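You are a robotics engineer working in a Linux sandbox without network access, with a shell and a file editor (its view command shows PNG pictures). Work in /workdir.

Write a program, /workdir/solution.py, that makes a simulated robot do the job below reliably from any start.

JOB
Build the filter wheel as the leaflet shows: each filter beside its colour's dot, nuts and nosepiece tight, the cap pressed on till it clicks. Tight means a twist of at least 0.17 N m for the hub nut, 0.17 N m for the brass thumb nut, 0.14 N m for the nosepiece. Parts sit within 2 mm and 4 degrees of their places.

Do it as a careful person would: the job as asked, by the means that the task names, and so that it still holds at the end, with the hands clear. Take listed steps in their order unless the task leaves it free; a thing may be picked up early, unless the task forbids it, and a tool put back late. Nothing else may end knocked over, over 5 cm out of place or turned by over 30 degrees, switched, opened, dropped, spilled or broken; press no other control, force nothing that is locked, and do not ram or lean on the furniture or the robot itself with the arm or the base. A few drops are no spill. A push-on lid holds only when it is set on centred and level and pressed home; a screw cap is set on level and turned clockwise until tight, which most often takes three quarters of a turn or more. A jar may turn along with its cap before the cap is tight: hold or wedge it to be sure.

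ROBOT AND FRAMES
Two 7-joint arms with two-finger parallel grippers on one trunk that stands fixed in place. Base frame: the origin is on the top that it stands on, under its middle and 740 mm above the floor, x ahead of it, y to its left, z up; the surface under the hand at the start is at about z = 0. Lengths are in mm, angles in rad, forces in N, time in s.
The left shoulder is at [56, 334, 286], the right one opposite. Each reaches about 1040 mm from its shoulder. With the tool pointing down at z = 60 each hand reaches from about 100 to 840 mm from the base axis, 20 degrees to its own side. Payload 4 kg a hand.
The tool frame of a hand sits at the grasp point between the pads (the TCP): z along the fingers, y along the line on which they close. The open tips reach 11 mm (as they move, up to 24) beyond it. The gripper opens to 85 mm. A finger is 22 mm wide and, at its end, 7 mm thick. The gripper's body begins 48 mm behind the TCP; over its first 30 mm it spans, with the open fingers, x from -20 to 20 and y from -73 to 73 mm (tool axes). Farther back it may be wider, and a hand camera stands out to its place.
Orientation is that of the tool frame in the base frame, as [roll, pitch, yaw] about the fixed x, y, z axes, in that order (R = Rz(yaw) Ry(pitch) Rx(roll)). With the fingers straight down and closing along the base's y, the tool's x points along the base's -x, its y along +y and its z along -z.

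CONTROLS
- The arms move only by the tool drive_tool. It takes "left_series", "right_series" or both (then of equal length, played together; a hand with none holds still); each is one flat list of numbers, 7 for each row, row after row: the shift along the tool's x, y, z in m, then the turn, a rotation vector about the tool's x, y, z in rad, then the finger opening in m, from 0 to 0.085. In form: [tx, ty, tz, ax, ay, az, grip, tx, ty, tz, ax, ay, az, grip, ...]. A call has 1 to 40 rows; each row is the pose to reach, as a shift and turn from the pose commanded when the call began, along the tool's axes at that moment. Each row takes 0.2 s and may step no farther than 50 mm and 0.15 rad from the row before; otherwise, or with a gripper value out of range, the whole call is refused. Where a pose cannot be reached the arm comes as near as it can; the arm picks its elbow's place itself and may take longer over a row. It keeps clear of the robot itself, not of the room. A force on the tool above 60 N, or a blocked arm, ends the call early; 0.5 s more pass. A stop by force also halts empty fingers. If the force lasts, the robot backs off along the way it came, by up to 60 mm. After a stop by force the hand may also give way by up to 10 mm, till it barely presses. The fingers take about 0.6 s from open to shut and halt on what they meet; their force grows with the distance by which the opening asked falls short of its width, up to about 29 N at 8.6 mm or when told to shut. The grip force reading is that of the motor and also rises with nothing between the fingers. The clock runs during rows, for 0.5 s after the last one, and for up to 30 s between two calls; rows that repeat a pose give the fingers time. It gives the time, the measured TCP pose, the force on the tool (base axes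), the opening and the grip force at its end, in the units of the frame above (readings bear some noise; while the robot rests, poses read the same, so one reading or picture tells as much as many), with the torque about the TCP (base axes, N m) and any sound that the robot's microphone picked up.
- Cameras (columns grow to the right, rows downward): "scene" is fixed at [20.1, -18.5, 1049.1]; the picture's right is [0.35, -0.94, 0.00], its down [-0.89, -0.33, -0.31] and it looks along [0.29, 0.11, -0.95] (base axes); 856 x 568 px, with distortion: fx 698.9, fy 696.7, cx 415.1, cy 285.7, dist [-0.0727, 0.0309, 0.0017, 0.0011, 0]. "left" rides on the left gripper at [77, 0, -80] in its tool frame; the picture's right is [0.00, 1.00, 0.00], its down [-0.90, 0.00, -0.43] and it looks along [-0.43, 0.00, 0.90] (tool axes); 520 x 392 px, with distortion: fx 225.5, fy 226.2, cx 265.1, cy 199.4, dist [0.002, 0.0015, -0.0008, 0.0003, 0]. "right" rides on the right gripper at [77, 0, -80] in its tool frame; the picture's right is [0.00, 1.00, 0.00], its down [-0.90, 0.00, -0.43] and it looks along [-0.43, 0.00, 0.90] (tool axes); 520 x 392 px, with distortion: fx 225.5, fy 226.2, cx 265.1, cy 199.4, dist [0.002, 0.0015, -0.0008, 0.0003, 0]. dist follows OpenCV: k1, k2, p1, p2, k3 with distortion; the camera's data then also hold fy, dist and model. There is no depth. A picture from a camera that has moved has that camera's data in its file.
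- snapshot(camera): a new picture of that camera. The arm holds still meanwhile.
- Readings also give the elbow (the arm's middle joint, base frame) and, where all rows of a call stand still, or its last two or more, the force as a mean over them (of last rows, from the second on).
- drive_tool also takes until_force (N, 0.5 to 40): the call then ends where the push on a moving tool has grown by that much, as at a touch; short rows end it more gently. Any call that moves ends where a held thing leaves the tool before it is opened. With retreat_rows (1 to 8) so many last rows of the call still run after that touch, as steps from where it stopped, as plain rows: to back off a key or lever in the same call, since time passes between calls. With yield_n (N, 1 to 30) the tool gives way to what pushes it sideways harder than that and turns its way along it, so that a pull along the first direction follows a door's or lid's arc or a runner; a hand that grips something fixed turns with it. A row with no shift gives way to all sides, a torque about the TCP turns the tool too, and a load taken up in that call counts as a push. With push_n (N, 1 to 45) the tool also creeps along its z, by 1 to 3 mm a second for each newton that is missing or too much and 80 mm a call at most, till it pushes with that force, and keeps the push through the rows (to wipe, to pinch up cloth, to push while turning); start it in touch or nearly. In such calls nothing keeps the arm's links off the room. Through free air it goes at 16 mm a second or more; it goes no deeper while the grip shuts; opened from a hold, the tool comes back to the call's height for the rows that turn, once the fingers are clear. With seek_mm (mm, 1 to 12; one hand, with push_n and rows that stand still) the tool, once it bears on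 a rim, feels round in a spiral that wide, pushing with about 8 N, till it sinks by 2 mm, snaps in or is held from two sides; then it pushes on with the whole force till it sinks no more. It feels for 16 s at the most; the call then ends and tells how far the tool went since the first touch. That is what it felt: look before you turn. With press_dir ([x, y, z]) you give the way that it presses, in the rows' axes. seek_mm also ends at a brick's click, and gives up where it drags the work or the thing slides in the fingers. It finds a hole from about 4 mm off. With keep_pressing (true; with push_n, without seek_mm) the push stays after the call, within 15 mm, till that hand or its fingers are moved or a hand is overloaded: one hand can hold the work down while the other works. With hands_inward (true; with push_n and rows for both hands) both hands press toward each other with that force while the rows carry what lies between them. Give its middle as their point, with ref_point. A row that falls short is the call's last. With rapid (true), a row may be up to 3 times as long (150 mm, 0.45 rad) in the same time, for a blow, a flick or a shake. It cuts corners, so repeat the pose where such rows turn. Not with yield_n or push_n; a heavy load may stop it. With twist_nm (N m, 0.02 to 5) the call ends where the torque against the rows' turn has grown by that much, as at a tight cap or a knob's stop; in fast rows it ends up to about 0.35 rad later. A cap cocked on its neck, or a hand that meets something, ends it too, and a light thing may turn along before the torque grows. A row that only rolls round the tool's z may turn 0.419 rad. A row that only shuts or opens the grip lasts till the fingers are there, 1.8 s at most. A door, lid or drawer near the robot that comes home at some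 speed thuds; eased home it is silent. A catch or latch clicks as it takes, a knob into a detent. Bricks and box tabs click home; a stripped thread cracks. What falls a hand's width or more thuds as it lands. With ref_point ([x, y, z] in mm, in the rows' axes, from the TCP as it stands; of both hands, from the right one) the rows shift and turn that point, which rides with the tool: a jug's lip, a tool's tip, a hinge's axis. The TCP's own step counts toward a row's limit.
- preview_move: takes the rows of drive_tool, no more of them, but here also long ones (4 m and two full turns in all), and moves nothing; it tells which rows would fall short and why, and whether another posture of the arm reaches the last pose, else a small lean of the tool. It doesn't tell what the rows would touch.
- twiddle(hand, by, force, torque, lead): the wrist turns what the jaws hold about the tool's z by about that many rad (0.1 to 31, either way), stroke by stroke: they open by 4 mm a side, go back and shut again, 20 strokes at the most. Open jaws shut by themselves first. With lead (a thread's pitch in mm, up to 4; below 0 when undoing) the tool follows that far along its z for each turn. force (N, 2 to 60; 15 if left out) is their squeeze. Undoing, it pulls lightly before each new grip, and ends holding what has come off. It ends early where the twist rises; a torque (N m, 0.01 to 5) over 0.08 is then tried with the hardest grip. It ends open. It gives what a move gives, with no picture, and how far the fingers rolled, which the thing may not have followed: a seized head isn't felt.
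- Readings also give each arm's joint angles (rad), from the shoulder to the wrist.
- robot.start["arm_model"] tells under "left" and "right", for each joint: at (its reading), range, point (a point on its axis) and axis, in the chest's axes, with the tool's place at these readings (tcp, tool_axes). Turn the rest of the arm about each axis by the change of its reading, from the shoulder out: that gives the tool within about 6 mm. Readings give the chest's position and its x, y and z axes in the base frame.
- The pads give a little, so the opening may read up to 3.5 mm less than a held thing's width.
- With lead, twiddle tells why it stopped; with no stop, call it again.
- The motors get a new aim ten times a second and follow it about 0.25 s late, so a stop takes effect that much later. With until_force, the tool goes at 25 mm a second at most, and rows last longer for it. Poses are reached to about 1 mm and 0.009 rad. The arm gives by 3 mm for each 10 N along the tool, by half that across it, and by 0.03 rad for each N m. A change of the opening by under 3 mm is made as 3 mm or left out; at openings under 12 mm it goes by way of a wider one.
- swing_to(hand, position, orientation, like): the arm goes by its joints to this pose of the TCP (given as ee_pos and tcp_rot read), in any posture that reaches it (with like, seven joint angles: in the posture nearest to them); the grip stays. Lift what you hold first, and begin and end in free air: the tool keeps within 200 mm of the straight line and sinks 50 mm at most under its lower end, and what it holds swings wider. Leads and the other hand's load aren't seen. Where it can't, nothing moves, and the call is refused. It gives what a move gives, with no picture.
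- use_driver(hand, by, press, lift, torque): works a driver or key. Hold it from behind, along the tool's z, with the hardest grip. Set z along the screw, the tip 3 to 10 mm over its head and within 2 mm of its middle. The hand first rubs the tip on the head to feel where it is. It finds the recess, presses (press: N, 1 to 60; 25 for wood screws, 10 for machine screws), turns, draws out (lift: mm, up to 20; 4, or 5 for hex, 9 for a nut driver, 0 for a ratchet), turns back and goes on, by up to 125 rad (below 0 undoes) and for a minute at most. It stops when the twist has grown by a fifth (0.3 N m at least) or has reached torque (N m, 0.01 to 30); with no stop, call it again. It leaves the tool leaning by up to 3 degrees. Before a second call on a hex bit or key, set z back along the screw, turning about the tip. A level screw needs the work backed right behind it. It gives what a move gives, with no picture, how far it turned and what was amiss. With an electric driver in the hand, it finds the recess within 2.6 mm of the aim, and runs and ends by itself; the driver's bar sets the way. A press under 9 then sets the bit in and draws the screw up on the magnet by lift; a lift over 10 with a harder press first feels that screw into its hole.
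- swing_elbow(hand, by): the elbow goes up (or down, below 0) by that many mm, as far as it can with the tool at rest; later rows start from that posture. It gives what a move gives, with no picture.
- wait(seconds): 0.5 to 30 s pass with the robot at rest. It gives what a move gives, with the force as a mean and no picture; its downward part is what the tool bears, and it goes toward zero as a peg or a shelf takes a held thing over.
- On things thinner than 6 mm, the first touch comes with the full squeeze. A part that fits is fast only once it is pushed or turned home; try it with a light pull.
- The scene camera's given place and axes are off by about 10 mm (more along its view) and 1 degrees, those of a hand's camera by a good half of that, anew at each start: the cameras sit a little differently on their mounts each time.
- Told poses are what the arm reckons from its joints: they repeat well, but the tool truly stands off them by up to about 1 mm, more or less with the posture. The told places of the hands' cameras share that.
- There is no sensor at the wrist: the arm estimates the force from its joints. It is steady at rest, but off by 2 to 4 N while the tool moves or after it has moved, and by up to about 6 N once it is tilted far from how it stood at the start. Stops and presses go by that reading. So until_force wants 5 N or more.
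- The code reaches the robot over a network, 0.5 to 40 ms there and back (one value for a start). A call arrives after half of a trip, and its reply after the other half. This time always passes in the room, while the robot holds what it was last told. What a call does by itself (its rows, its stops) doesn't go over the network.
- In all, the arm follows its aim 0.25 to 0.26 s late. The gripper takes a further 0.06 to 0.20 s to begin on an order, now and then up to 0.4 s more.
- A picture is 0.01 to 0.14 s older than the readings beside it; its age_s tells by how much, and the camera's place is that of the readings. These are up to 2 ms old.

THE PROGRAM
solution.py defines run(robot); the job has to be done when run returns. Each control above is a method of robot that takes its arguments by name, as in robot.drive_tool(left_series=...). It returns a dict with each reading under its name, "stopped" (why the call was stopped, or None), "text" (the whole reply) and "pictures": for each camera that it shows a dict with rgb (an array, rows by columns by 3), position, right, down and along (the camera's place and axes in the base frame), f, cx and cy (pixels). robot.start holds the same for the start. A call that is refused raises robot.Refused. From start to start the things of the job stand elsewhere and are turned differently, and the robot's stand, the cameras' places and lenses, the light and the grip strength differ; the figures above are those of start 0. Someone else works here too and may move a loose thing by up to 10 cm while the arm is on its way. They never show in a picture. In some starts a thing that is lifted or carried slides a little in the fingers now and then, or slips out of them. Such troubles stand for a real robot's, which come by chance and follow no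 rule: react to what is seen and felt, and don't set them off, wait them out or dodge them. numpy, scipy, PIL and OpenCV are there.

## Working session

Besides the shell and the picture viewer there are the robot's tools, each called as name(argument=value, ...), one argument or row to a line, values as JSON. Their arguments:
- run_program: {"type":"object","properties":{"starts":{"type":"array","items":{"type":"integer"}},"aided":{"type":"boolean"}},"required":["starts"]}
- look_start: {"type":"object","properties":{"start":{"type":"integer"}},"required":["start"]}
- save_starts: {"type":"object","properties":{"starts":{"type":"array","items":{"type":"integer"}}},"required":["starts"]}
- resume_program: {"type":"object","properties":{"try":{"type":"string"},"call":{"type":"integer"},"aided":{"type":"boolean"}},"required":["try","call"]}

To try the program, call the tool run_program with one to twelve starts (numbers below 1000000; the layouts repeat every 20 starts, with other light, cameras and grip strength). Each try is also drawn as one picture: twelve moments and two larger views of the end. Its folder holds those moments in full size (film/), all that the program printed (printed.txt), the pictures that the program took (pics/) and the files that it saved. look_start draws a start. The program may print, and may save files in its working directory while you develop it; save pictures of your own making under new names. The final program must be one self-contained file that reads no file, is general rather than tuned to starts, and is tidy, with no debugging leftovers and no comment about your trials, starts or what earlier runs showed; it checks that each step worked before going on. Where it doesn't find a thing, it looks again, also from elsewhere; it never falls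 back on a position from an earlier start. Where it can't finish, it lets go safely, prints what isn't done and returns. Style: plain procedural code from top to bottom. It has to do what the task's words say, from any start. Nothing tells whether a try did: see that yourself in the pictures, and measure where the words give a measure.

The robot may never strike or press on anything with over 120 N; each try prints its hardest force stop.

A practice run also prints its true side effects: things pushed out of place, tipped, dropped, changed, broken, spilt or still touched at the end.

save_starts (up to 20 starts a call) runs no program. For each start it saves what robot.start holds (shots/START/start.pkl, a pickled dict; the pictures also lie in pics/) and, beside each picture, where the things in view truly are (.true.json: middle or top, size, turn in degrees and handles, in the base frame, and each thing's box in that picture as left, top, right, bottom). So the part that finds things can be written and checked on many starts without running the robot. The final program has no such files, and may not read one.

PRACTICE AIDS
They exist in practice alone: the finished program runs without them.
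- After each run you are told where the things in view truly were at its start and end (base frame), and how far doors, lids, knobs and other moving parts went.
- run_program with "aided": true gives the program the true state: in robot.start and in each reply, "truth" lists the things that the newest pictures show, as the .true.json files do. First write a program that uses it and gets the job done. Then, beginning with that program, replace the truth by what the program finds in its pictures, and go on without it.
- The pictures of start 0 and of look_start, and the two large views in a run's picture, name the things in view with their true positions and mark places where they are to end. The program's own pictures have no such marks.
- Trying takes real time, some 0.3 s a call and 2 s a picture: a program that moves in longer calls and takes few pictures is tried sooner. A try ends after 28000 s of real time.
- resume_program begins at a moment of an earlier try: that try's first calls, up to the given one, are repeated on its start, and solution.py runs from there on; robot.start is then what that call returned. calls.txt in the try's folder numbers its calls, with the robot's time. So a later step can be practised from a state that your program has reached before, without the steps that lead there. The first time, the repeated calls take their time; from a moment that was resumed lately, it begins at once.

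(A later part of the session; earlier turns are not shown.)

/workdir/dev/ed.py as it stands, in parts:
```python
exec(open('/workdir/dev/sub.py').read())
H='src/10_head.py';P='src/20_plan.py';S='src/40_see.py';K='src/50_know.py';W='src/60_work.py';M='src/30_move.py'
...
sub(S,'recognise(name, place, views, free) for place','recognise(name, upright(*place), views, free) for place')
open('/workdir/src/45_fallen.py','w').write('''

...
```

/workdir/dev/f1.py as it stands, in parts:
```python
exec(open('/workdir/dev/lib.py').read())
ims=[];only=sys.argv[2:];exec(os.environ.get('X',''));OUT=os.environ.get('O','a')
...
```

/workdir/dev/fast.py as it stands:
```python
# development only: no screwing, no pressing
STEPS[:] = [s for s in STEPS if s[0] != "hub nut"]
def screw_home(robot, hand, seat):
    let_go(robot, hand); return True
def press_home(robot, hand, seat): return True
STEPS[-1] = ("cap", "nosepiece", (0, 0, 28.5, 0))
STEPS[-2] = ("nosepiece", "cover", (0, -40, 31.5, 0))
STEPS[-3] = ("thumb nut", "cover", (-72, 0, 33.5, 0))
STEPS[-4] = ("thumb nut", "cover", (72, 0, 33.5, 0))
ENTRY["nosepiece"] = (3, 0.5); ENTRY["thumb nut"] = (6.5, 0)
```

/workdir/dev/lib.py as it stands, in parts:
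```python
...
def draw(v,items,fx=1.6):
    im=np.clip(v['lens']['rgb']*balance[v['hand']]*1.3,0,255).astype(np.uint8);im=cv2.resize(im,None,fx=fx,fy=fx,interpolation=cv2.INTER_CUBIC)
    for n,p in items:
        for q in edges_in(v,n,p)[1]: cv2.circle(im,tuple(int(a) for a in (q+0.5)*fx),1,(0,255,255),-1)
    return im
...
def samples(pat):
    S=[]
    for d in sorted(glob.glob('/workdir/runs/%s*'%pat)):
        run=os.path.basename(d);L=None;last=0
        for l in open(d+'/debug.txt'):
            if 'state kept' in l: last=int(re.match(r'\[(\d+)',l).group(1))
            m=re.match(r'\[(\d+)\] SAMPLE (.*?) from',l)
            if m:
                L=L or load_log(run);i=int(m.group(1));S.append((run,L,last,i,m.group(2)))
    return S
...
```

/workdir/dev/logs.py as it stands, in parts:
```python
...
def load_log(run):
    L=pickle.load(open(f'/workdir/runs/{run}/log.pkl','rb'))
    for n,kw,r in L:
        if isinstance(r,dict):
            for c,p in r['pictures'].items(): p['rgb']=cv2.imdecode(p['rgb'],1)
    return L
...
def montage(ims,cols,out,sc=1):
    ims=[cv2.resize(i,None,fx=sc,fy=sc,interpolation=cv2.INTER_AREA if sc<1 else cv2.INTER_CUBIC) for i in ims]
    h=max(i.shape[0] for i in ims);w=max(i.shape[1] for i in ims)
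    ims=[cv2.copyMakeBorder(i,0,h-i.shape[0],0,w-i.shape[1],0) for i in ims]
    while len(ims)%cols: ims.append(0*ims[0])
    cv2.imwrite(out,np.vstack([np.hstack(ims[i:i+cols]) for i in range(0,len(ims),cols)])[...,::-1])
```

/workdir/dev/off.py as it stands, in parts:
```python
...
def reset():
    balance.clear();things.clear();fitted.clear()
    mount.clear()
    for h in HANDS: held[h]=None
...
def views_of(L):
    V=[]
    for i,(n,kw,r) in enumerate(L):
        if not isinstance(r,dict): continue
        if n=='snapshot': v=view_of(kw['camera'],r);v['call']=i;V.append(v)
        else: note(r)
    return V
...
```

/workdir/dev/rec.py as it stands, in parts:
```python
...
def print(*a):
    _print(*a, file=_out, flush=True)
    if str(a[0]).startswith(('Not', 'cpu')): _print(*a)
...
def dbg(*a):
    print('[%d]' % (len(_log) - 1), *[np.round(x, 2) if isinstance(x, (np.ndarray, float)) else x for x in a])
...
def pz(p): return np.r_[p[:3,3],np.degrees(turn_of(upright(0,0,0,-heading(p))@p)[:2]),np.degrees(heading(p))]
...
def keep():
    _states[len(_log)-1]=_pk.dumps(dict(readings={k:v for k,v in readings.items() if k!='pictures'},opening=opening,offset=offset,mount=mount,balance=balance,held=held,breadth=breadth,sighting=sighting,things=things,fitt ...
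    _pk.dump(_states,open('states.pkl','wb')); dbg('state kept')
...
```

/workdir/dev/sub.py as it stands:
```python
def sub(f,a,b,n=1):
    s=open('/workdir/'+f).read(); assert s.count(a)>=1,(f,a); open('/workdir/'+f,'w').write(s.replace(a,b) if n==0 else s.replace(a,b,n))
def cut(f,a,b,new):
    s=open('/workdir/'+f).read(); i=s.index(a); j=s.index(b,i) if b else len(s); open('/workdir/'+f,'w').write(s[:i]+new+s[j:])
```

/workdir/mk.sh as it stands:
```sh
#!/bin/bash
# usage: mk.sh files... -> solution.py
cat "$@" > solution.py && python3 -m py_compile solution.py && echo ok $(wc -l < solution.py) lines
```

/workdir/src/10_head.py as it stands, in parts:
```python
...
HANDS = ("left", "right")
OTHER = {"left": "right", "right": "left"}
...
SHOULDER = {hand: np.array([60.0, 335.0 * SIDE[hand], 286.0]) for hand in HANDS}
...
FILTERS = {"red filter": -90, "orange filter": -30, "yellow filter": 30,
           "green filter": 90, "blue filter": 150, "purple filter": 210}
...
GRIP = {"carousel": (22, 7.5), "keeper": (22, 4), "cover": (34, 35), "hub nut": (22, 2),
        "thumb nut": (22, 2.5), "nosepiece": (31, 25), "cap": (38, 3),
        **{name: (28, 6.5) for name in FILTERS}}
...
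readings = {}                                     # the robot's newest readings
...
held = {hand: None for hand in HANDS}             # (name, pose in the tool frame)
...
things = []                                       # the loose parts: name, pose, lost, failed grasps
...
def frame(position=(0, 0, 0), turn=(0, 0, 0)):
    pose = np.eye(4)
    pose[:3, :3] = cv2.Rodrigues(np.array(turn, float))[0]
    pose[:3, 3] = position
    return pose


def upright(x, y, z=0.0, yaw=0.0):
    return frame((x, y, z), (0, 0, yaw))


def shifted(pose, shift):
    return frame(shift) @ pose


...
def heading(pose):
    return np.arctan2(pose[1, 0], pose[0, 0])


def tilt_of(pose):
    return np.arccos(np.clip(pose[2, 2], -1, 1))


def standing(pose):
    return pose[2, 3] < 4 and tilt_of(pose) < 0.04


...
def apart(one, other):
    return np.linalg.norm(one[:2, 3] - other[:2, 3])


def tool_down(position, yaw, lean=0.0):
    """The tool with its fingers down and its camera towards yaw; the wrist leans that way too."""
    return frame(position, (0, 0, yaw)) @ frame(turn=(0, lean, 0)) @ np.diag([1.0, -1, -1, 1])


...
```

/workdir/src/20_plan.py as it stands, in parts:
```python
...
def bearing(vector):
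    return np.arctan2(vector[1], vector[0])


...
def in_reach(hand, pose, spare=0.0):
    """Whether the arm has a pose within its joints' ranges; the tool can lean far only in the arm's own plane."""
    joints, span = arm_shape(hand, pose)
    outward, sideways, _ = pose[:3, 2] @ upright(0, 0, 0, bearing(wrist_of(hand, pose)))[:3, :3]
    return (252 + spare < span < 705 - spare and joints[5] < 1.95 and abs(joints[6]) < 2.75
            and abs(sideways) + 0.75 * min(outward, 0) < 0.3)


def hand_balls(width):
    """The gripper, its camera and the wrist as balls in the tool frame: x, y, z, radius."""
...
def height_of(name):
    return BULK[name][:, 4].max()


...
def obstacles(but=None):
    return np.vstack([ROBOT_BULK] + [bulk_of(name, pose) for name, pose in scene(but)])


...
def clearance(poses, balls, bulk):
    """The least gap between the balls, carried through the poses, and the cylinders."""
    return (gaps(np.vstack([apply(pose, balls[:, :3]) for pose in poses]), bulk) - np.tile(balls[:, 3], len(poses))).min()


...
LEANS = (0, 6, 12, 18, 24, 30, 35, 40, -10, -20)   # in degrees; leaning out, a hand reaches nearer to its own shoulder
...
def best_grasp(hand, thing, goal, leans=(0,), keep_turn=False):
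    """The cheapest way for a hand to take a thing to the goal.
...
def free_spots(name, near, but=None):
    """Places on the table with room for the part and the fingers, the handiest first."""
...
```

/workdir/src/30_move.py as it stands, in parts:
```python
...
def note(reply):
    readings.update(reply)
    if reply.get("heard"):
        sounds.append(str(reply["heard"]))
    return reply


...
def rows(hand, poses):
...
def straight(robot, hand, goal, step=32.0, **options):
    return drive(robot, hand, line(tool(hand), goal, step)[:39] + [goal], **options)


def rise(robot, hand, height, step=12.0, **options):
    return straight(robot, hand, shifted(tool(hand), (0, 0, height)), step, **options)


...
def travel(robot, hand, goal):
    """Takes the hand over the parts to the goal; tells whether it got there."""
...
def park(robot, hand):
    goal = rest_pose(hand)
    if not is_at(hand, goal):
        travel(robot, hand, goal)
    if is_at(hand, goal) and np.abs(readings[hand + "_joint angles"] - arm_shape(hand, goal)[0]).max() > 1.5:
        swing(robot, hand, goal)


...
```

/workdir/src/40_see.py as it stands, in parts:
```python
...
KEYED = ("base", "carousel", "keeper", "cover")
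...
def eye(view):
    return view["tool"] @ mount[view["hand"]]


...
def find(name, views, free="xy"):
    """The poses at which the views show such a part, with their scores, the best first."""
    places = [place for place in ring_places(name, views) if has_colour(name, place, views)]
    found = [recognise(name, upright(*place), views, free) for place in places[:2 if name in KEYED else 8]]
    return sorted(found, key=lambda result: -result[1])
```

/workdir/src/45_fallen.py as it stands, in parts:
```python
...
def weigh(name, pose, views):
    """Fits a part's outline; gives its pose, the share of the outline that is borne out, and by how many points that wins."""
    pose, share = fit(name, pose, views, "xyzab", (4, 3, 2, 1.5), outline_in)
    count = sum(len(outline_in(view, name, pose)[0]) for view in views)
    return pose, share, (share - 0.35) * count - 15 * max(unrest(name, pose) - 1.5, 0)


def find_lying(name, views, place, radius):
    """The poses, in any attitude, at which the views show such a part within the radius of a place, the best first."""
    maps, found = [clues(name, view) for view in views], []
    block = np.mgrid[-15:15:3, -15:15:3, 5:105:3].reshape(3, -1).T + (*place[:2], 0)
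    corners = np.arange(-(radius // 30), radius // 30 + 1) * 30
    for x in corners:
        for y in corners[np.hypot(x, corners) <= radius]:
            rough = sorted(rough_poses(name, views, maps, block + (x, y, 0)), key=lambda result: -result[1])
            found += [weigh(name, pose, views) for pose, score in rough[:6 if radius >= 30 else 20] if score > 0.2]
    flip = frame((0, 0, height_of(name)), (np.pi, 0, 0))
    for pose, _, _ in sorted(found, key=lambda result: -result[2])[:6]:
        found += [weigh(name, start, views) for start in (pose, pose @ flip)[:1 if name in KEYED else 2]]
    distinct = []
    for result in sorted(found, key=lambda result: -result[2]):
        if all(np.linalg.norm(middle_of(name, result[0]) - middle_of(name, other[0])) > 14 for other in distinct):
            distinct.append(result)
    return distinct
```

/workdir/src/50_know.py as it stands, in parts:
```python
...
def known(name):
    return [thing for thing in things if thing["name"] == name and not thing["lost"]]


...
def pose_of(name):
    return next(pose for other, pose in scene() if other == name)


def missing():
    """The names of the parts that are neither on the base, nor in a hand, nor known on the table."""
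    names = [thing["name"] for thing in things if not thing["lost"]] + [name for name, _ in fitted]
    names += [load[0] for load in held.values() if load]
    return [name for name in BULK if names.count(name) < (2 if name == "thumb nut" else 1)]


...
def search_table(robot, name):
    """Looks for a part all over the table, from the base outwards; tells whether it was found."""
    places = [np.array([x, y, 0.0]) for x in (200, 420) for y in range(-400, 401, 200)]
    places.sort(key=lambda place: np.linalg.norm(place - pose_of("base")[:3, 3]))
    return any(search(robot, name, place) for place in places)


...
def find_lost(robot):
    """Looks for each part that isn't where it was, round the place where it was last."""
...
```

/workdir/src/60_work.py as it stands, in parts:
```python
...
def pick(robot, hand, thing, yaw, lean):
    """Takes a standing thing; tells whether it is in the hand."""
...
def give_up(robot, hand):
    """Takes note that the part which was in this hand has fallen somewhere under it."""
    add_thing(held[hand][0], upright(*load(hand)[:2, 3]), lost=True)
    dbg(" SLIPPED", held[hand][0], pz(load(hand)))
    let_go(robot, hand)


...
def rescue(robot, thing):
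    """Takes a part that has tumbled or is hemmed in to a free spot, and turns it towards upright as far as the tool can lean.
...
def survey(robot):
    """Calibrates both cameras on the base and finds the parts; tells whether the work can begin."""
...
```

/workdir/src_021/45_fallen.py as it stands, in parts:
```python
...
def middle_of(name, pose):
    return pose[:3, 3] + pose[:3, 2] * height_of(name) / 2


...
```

```bash
cd /workdir && python3 - <<'E'
exec(open('dev/sub.py').read())
cut('src/45_fallen.py','    flip = frame','    distinct = []','''    flips = [frame((0, 0, height_of(name) + along), (np.pi, 0, 0)) for along in (-3.5, 0, 3.5) if name not in KEYED]
    for pose, _, _ in sorted(found, key=lambda result: -result[2])[:5]:
        found += [weigh(name, pose @ change, views) for change in [np.eye(4)] + flips]
''')
E
cat > dev/mix.py <<'E'
# development only: tosses or drops parts and lets the program recover
TN={'base':'drive base','carousel':'filter carousel','keeper':'black keeper plate','cover':'red wheel cover','thumb nut':'brass thumb nut','cap':'yellow dust cap'}
_X={'armed':False}
def tell(robot,name,near):
    for h in HANDS: park(robot,h)
    T=[t for t in note(robot.wait(seconds=0.5)).get('truth') or [] if t['name']==TN.get(name,name)]
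    T.sort(key=lambda t:np.hypot(*(np.array(t['centre'][:2])-near[:2])))
    dbg('TRUE',name,[(t['centre'],t['tilt']) for t in T])
_search=search
def search(robot,name,place,failed=()):
    keep();tell(robot,name,place);r=_search(robot,name,place,failed)
    dbg('SEARCHED',name,r,r and (middle_of(name,things[-1]['pose']).round(1),round(np.degrees(tilt_of(things[-1]['pose'])))));keep()
    return r
def toss_run(robot,rng):
    survey(robot)
    names=[str(n) for n in rng.permutation(['thumb nut','hub nut','cap','nosepiece',rng.choice(list(FILTERS))])]
    for name in names:
        thing=known(name)[0]
        cost,hand,lean,take,give=min(best_grasp(h,thing,thing['pose'],LEANS) for h in HANDS)
        if not np.isfinite(cost): continue
        park(robot,OTHER[hand])
        try:
            if not pick(robot,hand,thing,take,lean): find_lost(robot);continue
            spots=[s for s in free_spots(name,pose_of('base')) if s[0,3]<400];G=[]
            for s in spots:
                g=tool_down((*s[:2,3],rng.uniform(70,110)),bearing(s[:3,3]-SHOULDER[hand]),-1.0)
                if in_reach(hand,g,28) and clearance([g],hand_balls(40),obstacles())>15: G.append(g)
            g=G[rng.integers(min(len(G),20))];up=tool_down(g[:3,3],heading(g))
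            travel(robot,hand,up);straight(robot,hand,g);dbg('===== TOSS',name,hand)
            give_up(robot,hand);rise(robot,hand,30);straight(robot,hand,shifted(up,(0,0,30)));park(robot,hand)
        except Slipped: give_up(robot,hand)
        for k in range(6):
            try:
                find_lost(robot)
                if name in missing() and not search_table(robot,name): dbg('!! GONE');return
                F=[t for t in known(name) if not standing(t['pose'])]
                if not F: dbg('RECOVERED',name,k);break
                if not rescue(robot,F[0]): dbg('!! NO RESCUE');break
            except Slipped: give_up(robot,'left' if held['left'] else 'right')
        else: dbg('!! NOT RECOVERED')
_drive=drive
def drive(robot,hand,poses,**o):
    if _X['armed'] and held[hand] and not o:
        near=[k for k,p in enumerate(poses) if apart(p@held[hand][1],pose_of('base'))<120 and (p@held[hand][1])[2,3]>20]
        hit=[k for k in near if _X['rng'].random()<0.16]
        if hit:
            k=hit[0];poses=(poses+[poses[-1]]*3)[:k+3];s=rows(hand,poses)
            for j in range(k,len(poses)): s[hand+'_series'][7*j+6]=(GRIP[held[hand][0]][0]+12)/1000
            note(robot.drive_tool(**s));_X['armed']=False;dbg('DROPPED')
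            raise Slipped
    return _drive(robot,hand,poses,**o)
_do_step=do_step
def do_step(robot,step):
    _X['armed']=_X['rng'].random()<CHANCE.get(step[0],0.15)
    return _do_step(robot,step)
CHANCE={'carousel':.5,'keeper':.5,'cover':.5,'thumb nut':.5,'nosepiece':.5,'cap':.5,'hub nut':.5}
_real=run
def run(robot):
    note(robot.start)
    _X['rng']=rng=np.random.default_rng(int(abs(readings['left_ee_pos'][0]*1000+readings['right_ee_pos'][1]*77+robot.start['pictures']['scene']['rgb'].sum()))%2**31)
    toss_run(robot,rng) if rng.random()<TOSS else _real(robot)
TOSS=1.0
E
./mk.sh src/[1-6]*.py dev/fast.py dev/mix.py dev/rec.py
```

```text
ok 1802 lines
```

run_program(
  starts=[84,85,86,87,88,89],
  aided=true,
)

```text
start 84: the program ran to its end; ended at 573 s after 251 calls; force stops 0; side effects: none; picture: runs/022_start84/film.png
truly, at the start (base frame, mm): drive base middle [274.0, -99.0, 31.0], turned -46.0 degrees; filter carousel middle [502.0, 328.0, 9.0], turned -85.0 degrees; red filter middle [267.0, 138.0, 8.0], turned -17.0 degrees; orange filter middle [346.0, 41.0, 8.0], turned -175.0 degrees; yellow filter middle [321.0, 322.0, 8.0], turned -122.0 degrees; green filter middle [389.0, 148.0, 8.0], turned -73.0 degrees; purple filter middle [349.0, 247.0, 8.0], turned 41.0 degrees; black keeper plate middle [186.0, -345.0, 7.0], turned -3.0 degrees; red wheel cover middle [466.0, -187.0, 24.0], turned -86.0 degrees; hub nut middle [230.0, -247.0, 6.0], turned -94.0 degrees; brass thumb nut middle [347.0, -241.0, 6.0], turned 43.0 degrees; brass thumb nut middle [338.0, -289.0, 6.0], turned -76.0 degrees; nosepiece middle [381.0, 383.0, 20.0], turned -66.0 degrees; yellow dust cap middle [641.0, -319.0, 7.0], turned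 177.0 degrees; filter wheel leaflet middle [659.0, 0.0, 133.0], turned -90.0 degrees
truly, at the end (base frame, mm): drive base middle [280.0, -155.0, 31.0], turned -48.0 degrees; filter carousel middle [443.0, 403.0, 9.0], turned -64.0 degrees; red filter middle [267.0, 138.0, 8.0], turned -17.0 degrees; yellow filter middle [293.0, 416.0, 8.0], turned 140.0 degrees; purple filter middle [301.0, -290.0, 8.0], turned 13.0 degrees; black keeper plate middle [186.0, -345.0, 7.0], turned -3.0 degrees; red wheel cover middle [465.0, -193.0, 24.0], turned -83.0 degrees; hub nut middle [230.0, -247.0, 6.0], turned -94.0 degrees; brass thumb nut middle [197.0, 228.0, 6.0], turned 70.0 degrees; brass thumb nut middle [338.0, -289.0, 6.0], turned -76.0 degrees; nosepiece middle [372.0, 509.0, 17.0], turned -7.0 degrees; yellow dust cap middle [268.0, 183.0, 7.0], turned 55.0 degrees; filter wheel leaflet middle [353.0, 112.0, 76.0], turned 128.0 degrees
cpu 64.2

start 85: the program crashed; ended at 254 s after 83 calls; force stops 0; side effects: none; picture: runs/022_start85/film.png
truly, at the start (base frame, mm): drive base middle [217.0, -100.0, 31.0], turned -114.0 degrees; filter carousel middle [449.0, 51.0, 9.0], turned 169.0 degrees; red filter middle [222.0, 94.0, 8.0], turned 72.0 degrees; orange filter middle [277.0, 53.0, 8.0], turned -166.0 degrees; yellow filter middle [291.0, 107.0, 8.0], turned 139.0 degrees; green filter middle [349.0, 21.0, 8.0], turned 72.0 degrees; blue filter middle [141.0, 242.0, 8.0], turned -5.0 degrees; purple filter middle [263.0, 181.0, 8.0], turned -18.0 degrees; black keeper plate middle [209.0, -283.0, 7.0], turned 100.0 degrees; red wheel cover middle [431.0, -179.0, 24.0], turned 139.0 degrees; hub nut middle [320.0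, -384.0, 6.0], turned 105.0 degrees; brass thumb nut middle [448.0, -331.0, 6.0], turned 134.0 degrees; brass thumb nut middle [382.0, -360.0, 6.0], turned -104.0 degrees; nosepiece middle [480.0, 171.0, 20.0], turned 118.0 degrees; yellow dust cap middle [549.0, -396.0, 7.0], turned -121.0 degrees; filter wheel leaflet middle [655.0, -112.0, 133.0], turned -90.0 degrees
truly, at the end (base frame, mm): drive base middle [217.0, -100.0, 31.0], turned -114.0 degrees; filter carousel middle [449.0, 51.0, 9.0], turned 169.0 degrees; red filter middle [222.0, 94.0, 8.0], turned 72.0 degrees; orange filter middle [277.0, 53.0, 8.0], turned -166.0 degrees; yellow filter middle [291.0, 107.0, 8.0], turned 139.0 degrees; green filter middle [349.0, 21.0, 8.0], turned 72.0 degrees; blue filter middle [141.0, 242.0, 8.0], turned -5.0 degrees; purple filter middle [263.0, 181.0, 8.0], turned -18.0 degrees; black keeper plate middle [209.0, -283.0, 7.0], turned 100.0 degrees; red wheel cover middle [431.0, -179.0, 24.0], turned 139.0 degrees; hub nut middle [320.0, -384.0, 6.0], turned 105.0 degrees; brass thumb nut middle [448.0, -331.0, 6.0], turned 134.0 degrees; brass thumb nut middle [382.0, -360.0, 6.0], turned -104.0 degrees; nosepiece middle [480.0, 171.0, 20.0], turned 118.0 degrees; yellow dust cap middle [549.0, -396.0, 7.0], turned -121.0 degrees
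cpu 170.8
Traceback (most recent call last):
  File "solution.py", line 1789, in run
    try: _run(_Rec(robot))
         ~~~~^^^^^^^^^^^^^
  File "solution.py", line 1754, in run
    toss_run(robot,rng) if rng.random()<TOSS else _real(robot)
    ~~~~~~~~^^^^^^^^^^^
  File "solution.py", line 1711, in toss_run
    thing=known(name)[0]
          ~~~~~~~~~~~^^^
IndexError: list index out of range

start 86: the program ran to its end; ended at 1256 s after 523 calls; force stops 0; side effects: none; picture: runs/022_start86/film.png
truly, at the start (base frame, mm): drive base middle [258.0, -47.0, 31.0], turned 173.0 degrees; filter carousel middle [451.0, 11.0, 9.0], turned 44.0 degrees; red filter middle [112.0, 152.0, 8.0], turned -76.0 degrees; orange filter middle [343.0, 124.0, 8.0], turned -84.0 degrees; yellow filter middle [407.0, 218.0, 8.0], turned 75.0 degrees; green filter middle [224.0, 204.0, 8.0], turned -84.0 degrees; blue filter middle [236.0, 345.0, 8.0], turned 43.0 degrees; purple filter middle [257.0, 73.0, 8.0], turned -96.0 degrees; black keeper plate middle [288.0, -205.0, 7.0], turned 96.0 degrees; red wheel cover middle [464.0, -192.0, 24.0], turned -91.0 degrees; hub nut middle [133.0, -271.0, 6.0], turned -115.0 degrees; brass thumb nut middle [318.0, -307.0, 6.0], turned -53.0 degrees; brass thumb nut middle [424.0, -369.0, 6.0], turned -55.0 degrees; nosepiece middle [468.0, 263.0, 20.0], turned 114.0 degrees; yellow dust cap middle [487.0, -328.0, 7.0], turned 159.0 degrees; filter wheel leaflet middle [659.0, 0.0, 133.0], turned -90.0 degrees
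truly, at the end (base frame, mm): drive base middle [258.0, -47.0, 31.0], turned 173.0 degrees; filter carousel middle [451.0, 11.0, 9.0], turned 44.0 degrees; red filter middle [112.0, 152.0, 8.0], turned -76.0 degrees; green filter middle [224.0, 204.0, 8.0], turned -84.0 degrees; blue filter middle [171.0, -186.0, 8.0], turned -42.0 degrees; purple filter middle [257.0, 73.0, 8.0], turned -96.0 degrees; black keeper plate middle [288.0, -205.0, 7.0], turned 96.0 degrees; red wheel cover middle [464.0, -192.0, 24.0], turned -91.0 degrees; hub nut middle [289.0, 276.0, 6.0], turned 145.0 degrees; brass thumb nut middle [318.0, -307.0, 6.0], turned -53.0 degrees; brass thumb nut middle [174.0, 306.0, 6.0], turned 50.0 degrees; nosepiece middle [179.0, -291.0, 20.0], turned 20.0 degrees; yellow dust cap middle [302.0, 228.0, 7.0], turned 170.0 degrees
cpu 144.6

start 87: the program ran to its end; ended at 756 s after 314 calls; force stops 0; side effects: none; picture: runs/022_start87/film.png
truly, at the start (base frame, mm): drive base middle [414.0, -10.0, 31.0], turned -94.0 degrees; filter carousel middle [462.0, 191.0, 9.0], turned -69.0 degrees; red filter middle [237.0, 83.0, 8.0], turned 126.0 degrees; orange filter middle [304.0, 93.0, 8.0], turned -106.0 degrees; yellow filter middle [366.0, 307.0, 8.0], turned -113.0 degrees; green filter middle [320.0, 150.0, 8.0], turned -71.0 degrees; blue filter middle [193.0, 277.0, 8.0], turned 159.0 degrees; purple filter middle [174.0, 160.0, 8.0], turned 137.0 degrees; red wheel cover middle [480.0, -239.0, 24.0], turned -91.0 degrees; hub nut middle [325.0, -316.0, 6.0], turned 101.0 degrees; brass thumb nut middle [346.0, -222.0, 6.0], turned -76.0 degrees; brass thumb nut middle [302.0, -399.0, 6.0], turned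 69.0 degrees; nosepiece middle [537.0, 377.0, 20.0], turned -138.0 degrees; yellow dust cap middle [409.0, -366.0, 7.0], turned 21.0 degrees; filter wheel leaflet middle [659.0, 0.0, 133.0], turned -90.0 degrees
truly, at the end (base frame, mm): drive base middle [414.0, -10.0, 31.0], turned -94.0 degrees; filter carousel middle [462.0, 191.0, 9.0], turned -69.0 degrees; red filter middle [237.0, 83.0, 8.0], turned 126.0 degrees; orange filter middle [304.0, 93.0, 8.0], turned -106.0 degrees; yellow filter middle [366.0, 307.0, 8.0], turned -113.0 degrees; green filter middle [320.0, 150.0, 8.0], turned -71.0 degrees; blue filter middle [307.0, -154.0, 8.0], turned 16.0 degrees; purple filter middle [174.0, 160.0, 8.0], turned 137.0 degrees; black keeper plate middle [83.0, -148.0, 7.0], turned 76.0 degrees; red wheel cover middle [480.0, -239.0, 24.0], turned -91.0 degrees; hub nut middle [391.0, -276.0, 6.0], turned 96.0 degrees; brass thumb nut middle [346.0, -222.0, 6.0], turned -76.0 degrees; brass thumb nut middle [390.0, 147.0, 6.0], turned 116.0 degrees; nosepiece middle [247.0, 173.0, 20.0], turned 62.0 degrees; yellow dust cap middle [423.0, 144.0, 12.0], turned 65.0 degrees; filter wheel leaflet middle [659.0, 0.0, 133.0], turned -90.0 degrees
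cpu 102.9

start 88: the program ran to its end; ended at 695 s after 277 calls; force stops 0; side effects: none; picture: runs/022_start88/film.png
truly, at the start (base frame, mm): drive base middle [370.0, 55.0, 31.0], turned -159.0 degrees; filter carousel middle [413.0, 272.0, 9.0], turned -17.0 degrees; red filter middle [97.0, 244.0, 8.0], turned 44.0 degrees; orange filter middle [183.0, 145.0, 8.0], turned -30.0 degrees; yellow filter middle [252.0, 356.0, 8.0], turned 98.0 degrees; green filter middle [181.0, 196.0, 8.0], turned -101.0 degrees; blue filter middle [144.0, 321.0, 8.0], turned 93.0 degrees; purple filter middle [240.0, 270.0, 8.0], turned -3.0 degrees; black keeper plate middle [169.0, -13.0, 7.0], turned 59.0 degrees; red wheel cover middle [415.0, -148.0, 24.0], turned 105.0 degrees; hub nut middle [267.0, -149.0, 6.0], turned -69.0 degrees; brass thumb nut middle [195.0, -200.0, 6.0], turned -110.0 degrees; brass thumb nut middle [225.0, -307.0, 6.0], turned -114.0 degrees; nosepiece middle [309.0, 467.0, 20.0], turned -123.0 degrees; yellow dust cap middle [367.0, -320.0, 7.0], turned -176.0 degrees; filter wheel leaflet middle [609.0, 50.0, 133.0], turned -90.0 degrees
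truly, at the end (base frame, mm): drive base middle [370.0, 55.0, 31.0], turned -159.0 degrees; filter carousel middle [413.0, 272.0, 9.0], turned -17.0 degrees; red filter middle [97.0, 244.0, 8.0], turned 44.0 degrees; orange filter middle [183.0, 145.0, 8.0], turned -30.0 degrees; yellow filter middle [252.0, 356.0, 8.0], turned 98.0 degrees; green filter middle [181.0, 196.0, 8.0], turned -101.0 degrees; blue filter middle [302.0, -317.0, 8.0], turned 35.0 degrees; purple filter middle [240.0, 270.0, 8.0], turned -3.0 degrees; black keeper plate middle [169.0, -13.0, 7.0], turned 59.0 degrees; red wheel cover middle [415.0, -148.0, 24.0], turned 105.0 degrees; hub nut middle [342.0, 247.0, 6.0], turned -75.0 degrees; brass thumb nut middle [195.0, -200.0, 6.0], turned -110.0 degrees; brass thumb nut middle [309.0, -199.0, 6.0], turned -50.0 degrees; nosepiece middle [267.0, 186.0, 20.0], turned 89.0 degrees; yellow dust cap middle [365.0, 428.0, 7.0], turned -106.0 degrees; filter wheel leaflet middle [609.0, 50.0, 133.0], turned -90.0 degrees
cpu 95.0

start 89: the program ran to its end; ended at 621 s after 243 calls; force stops 0; side effects: none; picture: runs/022_start89/film.png
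truly, at the start (base frame, mm): drive base middle [270.0, -42.0, 31.0], turned -90.0 degrees; filter carousel middle [366.0, 198.0, 9.0], turned 73.0 degrees; red filter middle [52.0, 170.0, 8.0], turned 103.0 degrees; orange filter middle [155.0, 34.0, 8.0], turned 158.0 degrees; green filter middle [174.0, 96.0, 8.0], turned 86.0 degrees; blue filter middle [228.0, 295.0, 8.0], turned 21.0 degrees; purple filter middle [318.0, 91.0, 8.0], turned 104.0 degrees; black keeper plate middle [104.0, -157.0, 7.0], turned -28.0 degrees; red wheel cover middle [372.0, -254.0, 24.0], turned -92.0 degrees; brass thumb nut middle [263.0, -251.0, 6.0], turned -162.0 degrees; nosepiece middle [248.0, 367.0, 20.0], turned 110.0 degrees; yellow dust cap middle [420.0, -446.0, 7.0], turned 6.0 degrees; filter wheel leaflet middle [559.0, 0.0, 133.0], turned -90.0 degrees
truly, at the end (base frame, mm): drive base middle [270.0, -42.0, 31.0], turned -90.0 degrees; filter carousel middle [365.0, 198.0, 9.0], turned 73.0 degrees; red filter middle [52.0, 170.0, 8.0], turned 103.0 degrees; orange filter middle [218.0, 269.0, 8.0], turned -171.0 degrees; green filter middle [174.0, 96.0, 8.0], turned 86.0 degrees; blue filter middle [228.0, 297.0, 8.0], turned 19.0 degrees; black keeper plate middle [104.0, -157.0, 7.0], turned -28.0 degrees; red wheel cover middle [372.0, -254.0, 24.0], turned -92.0 degrees; hub nut middle [407.0, -165.0, 6.0], turned 13.0 degrees; brass thumb nut middle [219.0, -253.0, 6.0], turned -125.0 degrees; brass thumb nut middle [261.0, 248.0, 6.0], turned -107.0 degrees; nosepiece middle [410.0, 97.0, 20.0], turned -24.0 degrees; yellow dust cap middle [300.0, 365.0, 7.0], turned 27.0 degrees; filter wheel leaflet middle [556.0, 389.0, 133.0], turned -101.0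 degrees
cpu 101.1
```

```bash
cd /workdir; for s in 84 85 89; do echo "=== $s"; grep -v "state kept\|candidate\|   z \|look1\|look2\|found \| shut " runs/022_start$s/debug.txt | sed 's/; the commanded pose is now the measured one//; s/array//g' | cut -c1-210 | head -60; done
```

```text
=== 84
[20] calibrated left [273.14 -98.46   0.     0.     0.   -45.69] 0.98 0.98 [ 71.64  -2.62 -78.5 ]
[37] calibrated right [273.66 -98.86   0.     0.     0.   -45.79] 0.99 0.99 [ 76.55   3.48 -82.22]
[49] ===== TOSS thumb nut right
[49]  SLIPPED thumb nut [195.1  221.27  91.49  45.93 -34.18  14.79]
[54] TRUE thumb nut [([197.0, 228.0, 6.0], 0), ([338.0, -289.0, 6.0], 0)]
[74]   examined thumb nut [195.99 228.09   5.51] 0.5 90.21
[74] SEARCHED thumb nut True (([196. , 228.1,   6. ]), 0)
[74] RECOVERED thumb nut 0
[86] ===== TOSS purple filter left
[86]  SLIPPED purple filter [ 298.54 -284.58   83.81  -35.8   -44.98  -22.01]
[92] TRUE purple filter [([301.0, -290.0, 8.0], 0)]
[108]   examined purple filter [ 300.37 -289.28    8.17] 1.61 98.82
[108] SEARCHED purple filter True (([ 300.4, -289.3,    8.2]), 0)
[108] RECOVERED purple filter 0
[120] ===== TOSS cap right
[120]  SLIPPED cap [301.87 243.23  76.47 -74.49   0.36 157.68]
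[127] TRUE cap [([268.0, 207.0, 7.0], 180)]
[137] SEARCHED cap False False
[140] TRUE cap [([268.0, 207.0, 7.0], 180)]
[148] SEARCHED cap False False
[151] TRUE cap [([268.0, 207.0, 7.0], 180)]
[158] SEARCHED cap False False
[161] TRUE cap [([268.0, 207.0, 7.0], 180)]
[168] SEARCHED cap False False
[171] TRUE cap [([268.0, 207.0, 7.0], 180)]
[179] SEARCHED cap False False
[181] TRUE cap [([268.0, 207.0, 7.0], 180)]
[190] SEARCHED cap False False
[192] TRUE cap [([268.0, 207.0, 7.0], 180)]
[199] SEARCHED cap False False
[202] TRUE cap [([268.0, 207.0, 7.0], 180)]
[212] SEARCHED cap False False
[216] TRUE cap [([268.0, 183.0, 7.0], 180)]
[232]   examined cap [ 331.25 -303.36   25.13] 56.42 0
[232] SEARCHED cap False False
[234] TRUE cap [([268.0, 183.0, 7.0], 180)]
[241] SEARCHED cap False False
[243] TRUE cap [([268.0, 183.0, 7.0], 180)]
[251] SEARCHED cap False False
[251] !! GONE
cpu 64.2
=== 85
[21] calibrated left [ 234.73  -92.79    0.      0.      0.   -112.16] 0.61 0.49 [ 75.56  -4.99 -84.93]
[38] calibrated right [ 217.13  -99.86    0.      0.      0.   -113.69] 0.98 0.99 [ 72.54  -1.08 -79.81]
cpu 170.8
=== 89
[21] calibrated left [269.46 -41.44   0.     0.     0.   -90.04] 0.99 0.99 [ 82.9   -1.77 -77.26]
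[39] calibrated right [268.   -42.29   0.     0.     0.   -90.02] 0.99 0.99 [ 75.53  -2.27 -82.33]
[51] ===== TOSS nosepiece left
[51]  SLIPPED nosepiece [ 265.46 -244.45   78.87   29.94  -62.56 -106.97]
[56] TRUE nosepiece [([254.0, -206.0, 17.0], 94)]
[73]   examined nosepiece [ 253.66 -206.42   16.58] 93.88 90.11
[73] SEARCHED nosepiece True (([ 253.7, -206.4,   16.6]), 94)
[73] ===== rescue nosepiece right width 31.0 twist 0.7 lean -35.0 grasp [-22.26   0.    31.06] (np.float64(-58.88075962077426), np.float64(0.0)) spot [400.54  88.24  47.11]
[83]   turned True True [ 0.7   1.03 -0.24  2.39 -0.05 -1.29  0.22]
   #84 drive_tool t=228.1 stopped in row 9 (right hand): force
[84]  set down [409.72  99.23   0.58  -0.14  -0.17 -63.3 ] 0.52
[90] TRUE nosepiece [([410.0, 97.0, 20.0], 0)]
[106]   examined nosepiece [410.01  96.49  19.95] 1.34 95.87
[106] SEARCHED nosepiece True (([410. ,  96.5,  20. ]), 0)
[106] RECOVERED nosepiece 1
[118] ===== TOSS orange filter right
[118]  SLIPPED orange filter [216.79 264.14  56.26  45.66 -34.45  14.07]
[123] TRUE orange filter [([218.0, 269.0, 8.0], 0)]
[142]   examined orange filter [217.89 268.24   7.26] 0.4 137.18
[142] SEARCHED orange filter True (([217.9, 268.2,   8.2]), 0)
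[142] RECOVERED orange filter 0
[153] ===== TOSS cap right
[153]  SLIPPED cap [297.11 361.    80.58  46.21 -34.09   9.88]
[158] TRUE cap [([300.0, 365.0, 7.0], 0)]
[173]   examined cap [299.81 365.34   6.23] 1.95 88.65
[173] SEARCHED cap True (([299.8, 365.3,   7. ]), 0)
[173] RECOVERED cap 0
[186] ===== TOSS thumb nut right
[186]  SLIPPED thumb nut [258.24 243.58  94.16  -0.   -63.31  71.51]
[191] TRUE thumb nut [([261.0, 248.0, 6.0], 0), ([219.0, -253.0, 6.0], 0)]
[210]   examined thumb nut [260.34 248.17   4.68] 0.9 84.64
[210] SEARCHED thumb nut True (([260.3, 248.2,   6. ]), 0)
[210] RECOVERED thumb nut 0
[222] ===== TOSS hub nut left
[222]  SLIPPED hub nut [ 402.68 -158.04   86.06  -52.24  -23.09   17.49]
[227] TRUE hub nut [([407.0, -165.0, 6.0], 0)]
[243]   examined hub nut [ 406.59 -163.76    4.96] 3.99 61.56
[243] SEARCHED hub nut True (([ 406.6, -163.8,    5.5]), 0)
[243] RECOVERED hub nut 0
cpu 101.1
```

View /workdir/runs/022_start84/film.png

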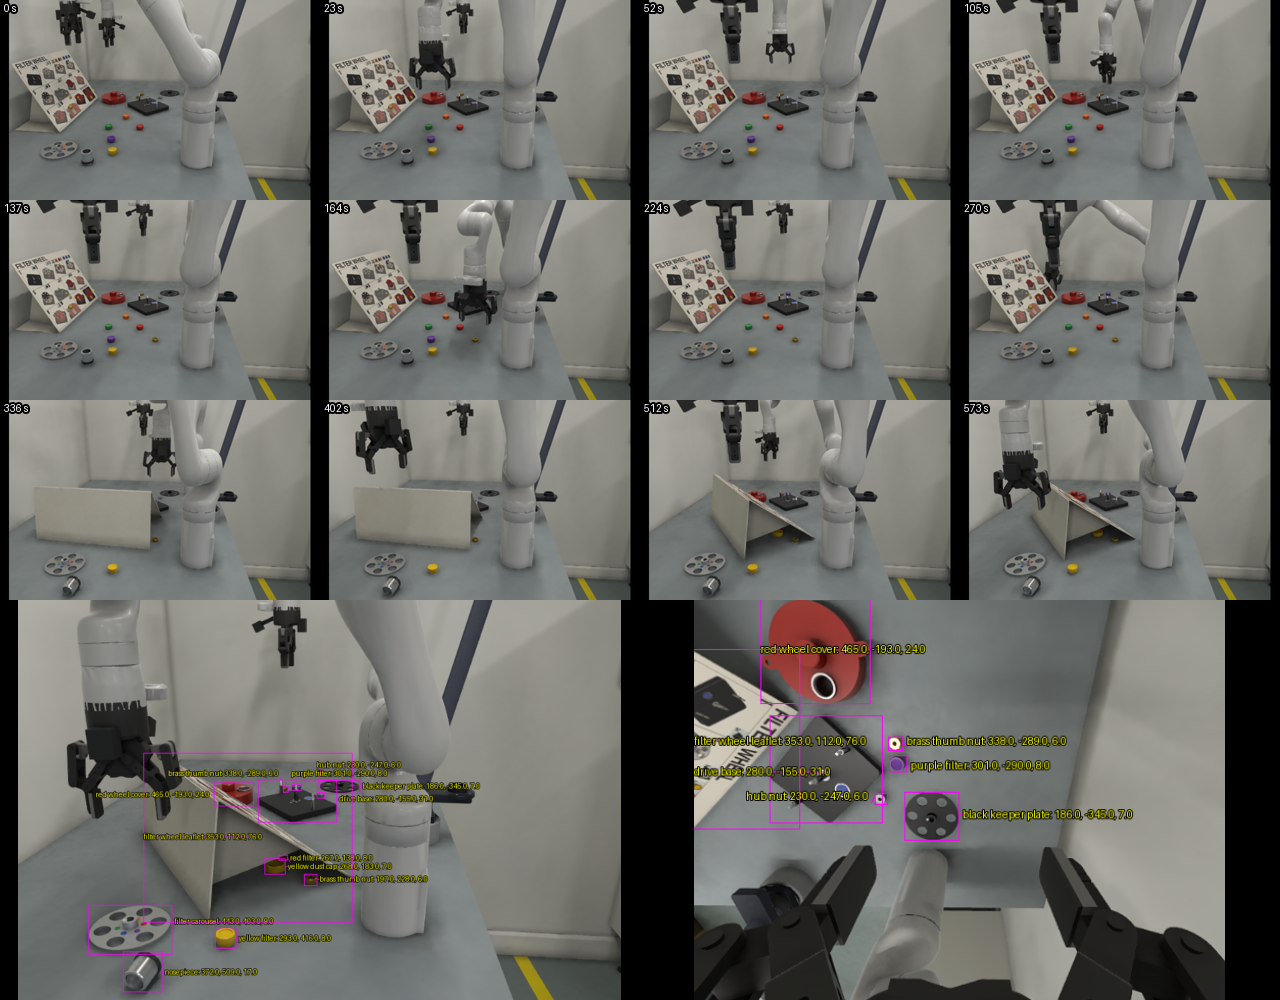

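```bash
cd /workdir && cat > dev/lf.py <<'E'
exec(open('/workdir/dev/lib.py').read())
# calls over which things moved that were not in hand
for d in sorted(glob.glob('/workdir/runs/%s*'%sys.argv[1])):
    run=os.path.basename(d);L=load_log(run);last={};prev=None
    for i,(n,kw,r) in enumerate(L):
        if not isinstance(r,dict): continue
        for t in r.get('truth') or []:
            if t['name'] in ('filter wheel leaflet','drive base'):
                o=last.get(t['name'])
                if o and (np.linalg.norm(np.subtract(o[1]['centre'],t['centre']))>2.5 or abs(o[1]['yaw']-t['yaw'])>2):
                    print(run,t['name'],o[0],o[1]['centre'],'->',i,t['centre'],t['yaw'],n,[k[:5] for k in kw],np.round(r.get('left_ee_pos',0)),np.round(r.get('right_ee_pos',0)))
                last[t['name']]=(i,t)
E
python3 dev/lf.py 022 | cut -c1-200; cat > dev/f2.py <<'E'
exec(open('/workdir/dev/lib.py').read())
for run,a,b in (('022_start84',113,121),('022_start89',143,154)):
    L=load_log(run)
    for i in range(a,b):
        n,kw,r=L[i]
        if n!='snapshot': print(run[-2:],i,n,[k[:5] for k in kw],np.round(r['left_ee_pos']),np.round(r['right_ee_pos']),r['stopped'])
L=load_log('022_start85');reset();V=[v for v in views_of(L[:22])]
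T=upright(217,-100,0,np.radians(-114));ims=[]
for v in V:
    F=find('base',[v],free='xyz');print(v['call'],v['tool'][:3,3],[(pz(p),round(s,2)) for p,s in F[:1]])
    ims.append(draw(v,[('base',T)],0.75))
montage(ims,4,'v/a.png')
E
python3 dev/f2.py
```

```text
022_start84 filter wheel leaflet 116 [659.0, 0.0, 133.0] -> 117 [566.0, 320.0, 152.0] -126.0 drive_tool ['right'] [290. 490. 340.] [464. 101. 104.]
022_start84 filter wheel leaflet 117 [566.0, 320.0, 152.0] -> 118 [431.0, 336.0, 167.0] -171.0 drive_tool ['right'] [290. 490. 340.] [294. 220.  94.]
022_start84 filter wheel leaflet 118 [431.0, 336.0, 167.0] -> 119 [417.0, 337.0, 165.0] -171.0 drive_tool ['right'] [290. 490. 340.] [286. 220.  82.]
022_start84 filter wheel leaflet 119 [417.0, 337.0, 165.0] -> 120 [424.0, 329.0, 145.0] -160.0 drive_tool ['right'] [290. 490. 340.] [292. 218.  85.]
022_start84 filter wheel leaflet 122 [424.0, 329.0, 145.0] -> 123 [419.0, 356.0, 147.0] 176.0 drive_tool ['right'] [290. 490. 340.] [291. 222. 126.]
022_start84 filter wheel leaflet 123 [419.0, 356.0, 147.0] -> 124 [423.0, 353.0, 146.0] 176.0 drive_tool ['right'] [290. 490. 340.] [ 339. -402.  361.]
022_start84 filter wheel leaflet 127 [423.0, 353.0, 146.0] -> 128 [414.0, 217.0, 152.0] 176.0 drive_tool ['left_'] [316. 236. 194.] [ 339. -410.  340.]
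022_start84 filter wheel leaflet 128 [414.0, 217.0, 152.0] -> 129 [410.0, 163.0, 116.0] 176.0 swing_to ['hand', 'posit', 'like', 'orien'] [315. 236. 194.] [ 339. -410.  340.]
022_start84 filter wheel leaflet 130 [410.0, 163.0, 116.0] -> 131 [410.0, 161.0, 114.0] 176.0 drive_tool ['left_'] [315. 237. 194.] [ 339. -410.  340.]
022_start84 filter wheel leaflet 132 [410.0, 161.0, 114.0] -> 133 [409.0, 145.0, 94.0] 176.0 drive_tool ['left_'] [311. 241. 187.] [ 339. -410.  340.]
022_start84 filter wheel leaflet 134 [409.0, 145.0, 94.0] -> 135 [410.0, 159.0, 112.0] 176.0 drive_tool ['left_'] [310. 241. 188.] [ 339. -410.  340.]
022_start84 filter wheel leaflet 135 [410.0, 159.0, 112.0] -> 136 [409.0, 152.0, 103.0] 176.0 drive_tool ['left_'] [313. 239. 191.] [ 339. -410.  340.]
022_start84 filter wheel leaflet 137 [409.0, 152.0, 103.0] -> 138 [409.0, 127.0, 76.0] 177.0 drive_tool ['left_'] [317. 434. 303.] [ 339. -410.  340.]
022_start84 filter wheel leaflet 183 [409.0, 127.0, 76.0] -> 184 [404.0, 124.0, 76.0] 175.0 drive_tool ['right'] [291. 490. 339.] [201. 200. 191.]
022_start84 filter wheel leaflet 187 [404.0, 124.0, 76.0] -> 188 [430.0, 116.0, 76.0] 175.0 drive_tool ['right'] [291. 490. 339.] [201. 200. 190.]
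022_start84 filter wheel leaflet 190 [431.0, 115.0, 76.0] -> 191 [448.0, 110.0, 76.0] 175.0 drive_tool ['right'] [291. 490. 339.] [ 340. -410.  340.]
022_start84 drive base 204 [274.0, -99.0, 31.0] -> 205 [280.0, -154.0, 31.0] -48.0 drive_tool ['left_'] [420. 201. 192.] [ 340. -411.  339.]
022_start84 filter wheel leaflet 204 [448.0, 110.0, 76.0] -> 205 [462.0, 96.0, 78.0] -173.0 drive_tool ['left_'] [420. 201. 192.] [ 340. -411.  339.]
022_start84 filter wheel leaflet 209 [462.0, 96.0, 76.0] -> 210 [352.0, 109.0, 76.0] 129.0 drive_tool ['left_'] [420. 200. 192.] [ 340. -411.  339.]
022_start84 filter wheel leaflet 212 [352.0, 109.0, 76.0] -> 213 [353.0, 112.0, 76.0] 128.0 drive_tool ['left_'] [347. 446. 301.] [ 340. -411.  339.]
022_start89 filter wheel leaflet 142 [559.0, 0.0, 133.0] -> 151 [556.0, 389.0, 133.0] -101.0 drive_tool ['right'] [291. 490. 340.] [287. 338.  99.]
84 113 drive_tool ['right', 'until'] [290. 490. 340.] [ 642. -319.   28.] None
84 114 drive_tool ['right'] [290. 490. 340.] [ 642. -319.   28.] None
84 116 drive_tool ['right'] [290. 490. 340.] [ 641. -320.   43.] None
84 117 drive_tool ['right'] [290. 490. 340.] [464. 101. 104.] None
84 118 drive_tool ['right'] [290. 490. 340.] [294. 220.  94.] None
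84 119 drive_tool ['right'] [290. 490. 340.] [286. 220.  82.] None
84 120 drive_tool ['right'] [290. 490. 340.] [292. 218.  85.] None
89 143 drive_tool ['right'] [291. 490. 340.] [ 374. -487.   93.] None
89 145 drive_tool ['right'] [291. 490. 340.] [ 419. -444.   43.] None
89 147 drive_tool ['right', 'until'] [291. 490. 340.] [ 420. -445.   26.] None
89 148 drive_tool ['right'] [291. 490. 340.] [ 420. -445.   26.] None
89 150 drive_tool ['right'] [291. 490. 340.] [ 420. -445.   41.] None
89 151 drive_tool ['right'] [291. 490. 340.] [287. 338.  99.] None
89 152 drive_tool ['right'] [291. 490. 340.] [288. 339.  95.] None
89 153 drive_tool ['right'] [291. 490. 340.] [289. 340.  94.] None
5 [329.5 379.6 200.1] [(array([ 155.07,  200.69,  -21.67,    0.  ,    0.  , -167.14]), 0.43)]
7 [329.7 240.7 199.9] [(array([130.06, 268.25,  -0.36,   0.  ,   0.  ,  49.46]), 0.2)]
9 [329.1  99.4 199.8] []
11 [330.4 -39.8 200.3] [(array([ 232.34,  -99.55,   -3.67,    0.  ,    0.  , -113.85]), 0.97)]
14 [241.7 -95.  104.6] [(array([ 223.28, -113.02,   -3.49,    0.  ,    0.  , -113.94]), 0.95)]
16 [214.  -53.1 104.8] [(array([ 230.85,  -94.78,   -3.47,    0.  ,    0.  , -113.93]), 0.97)]
18 [232.1 -99.5 190.1] [(array([ 231.57,  -94.38,   -2.92,    0.  ,    0.  , -113.85]), 0.97)]
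21 [ 223.1 -103.6  104.9] [(array([ 212.78,  -85.24,   -3.42,    0.  ,    0.  , -113.87]), 0.96)]
```

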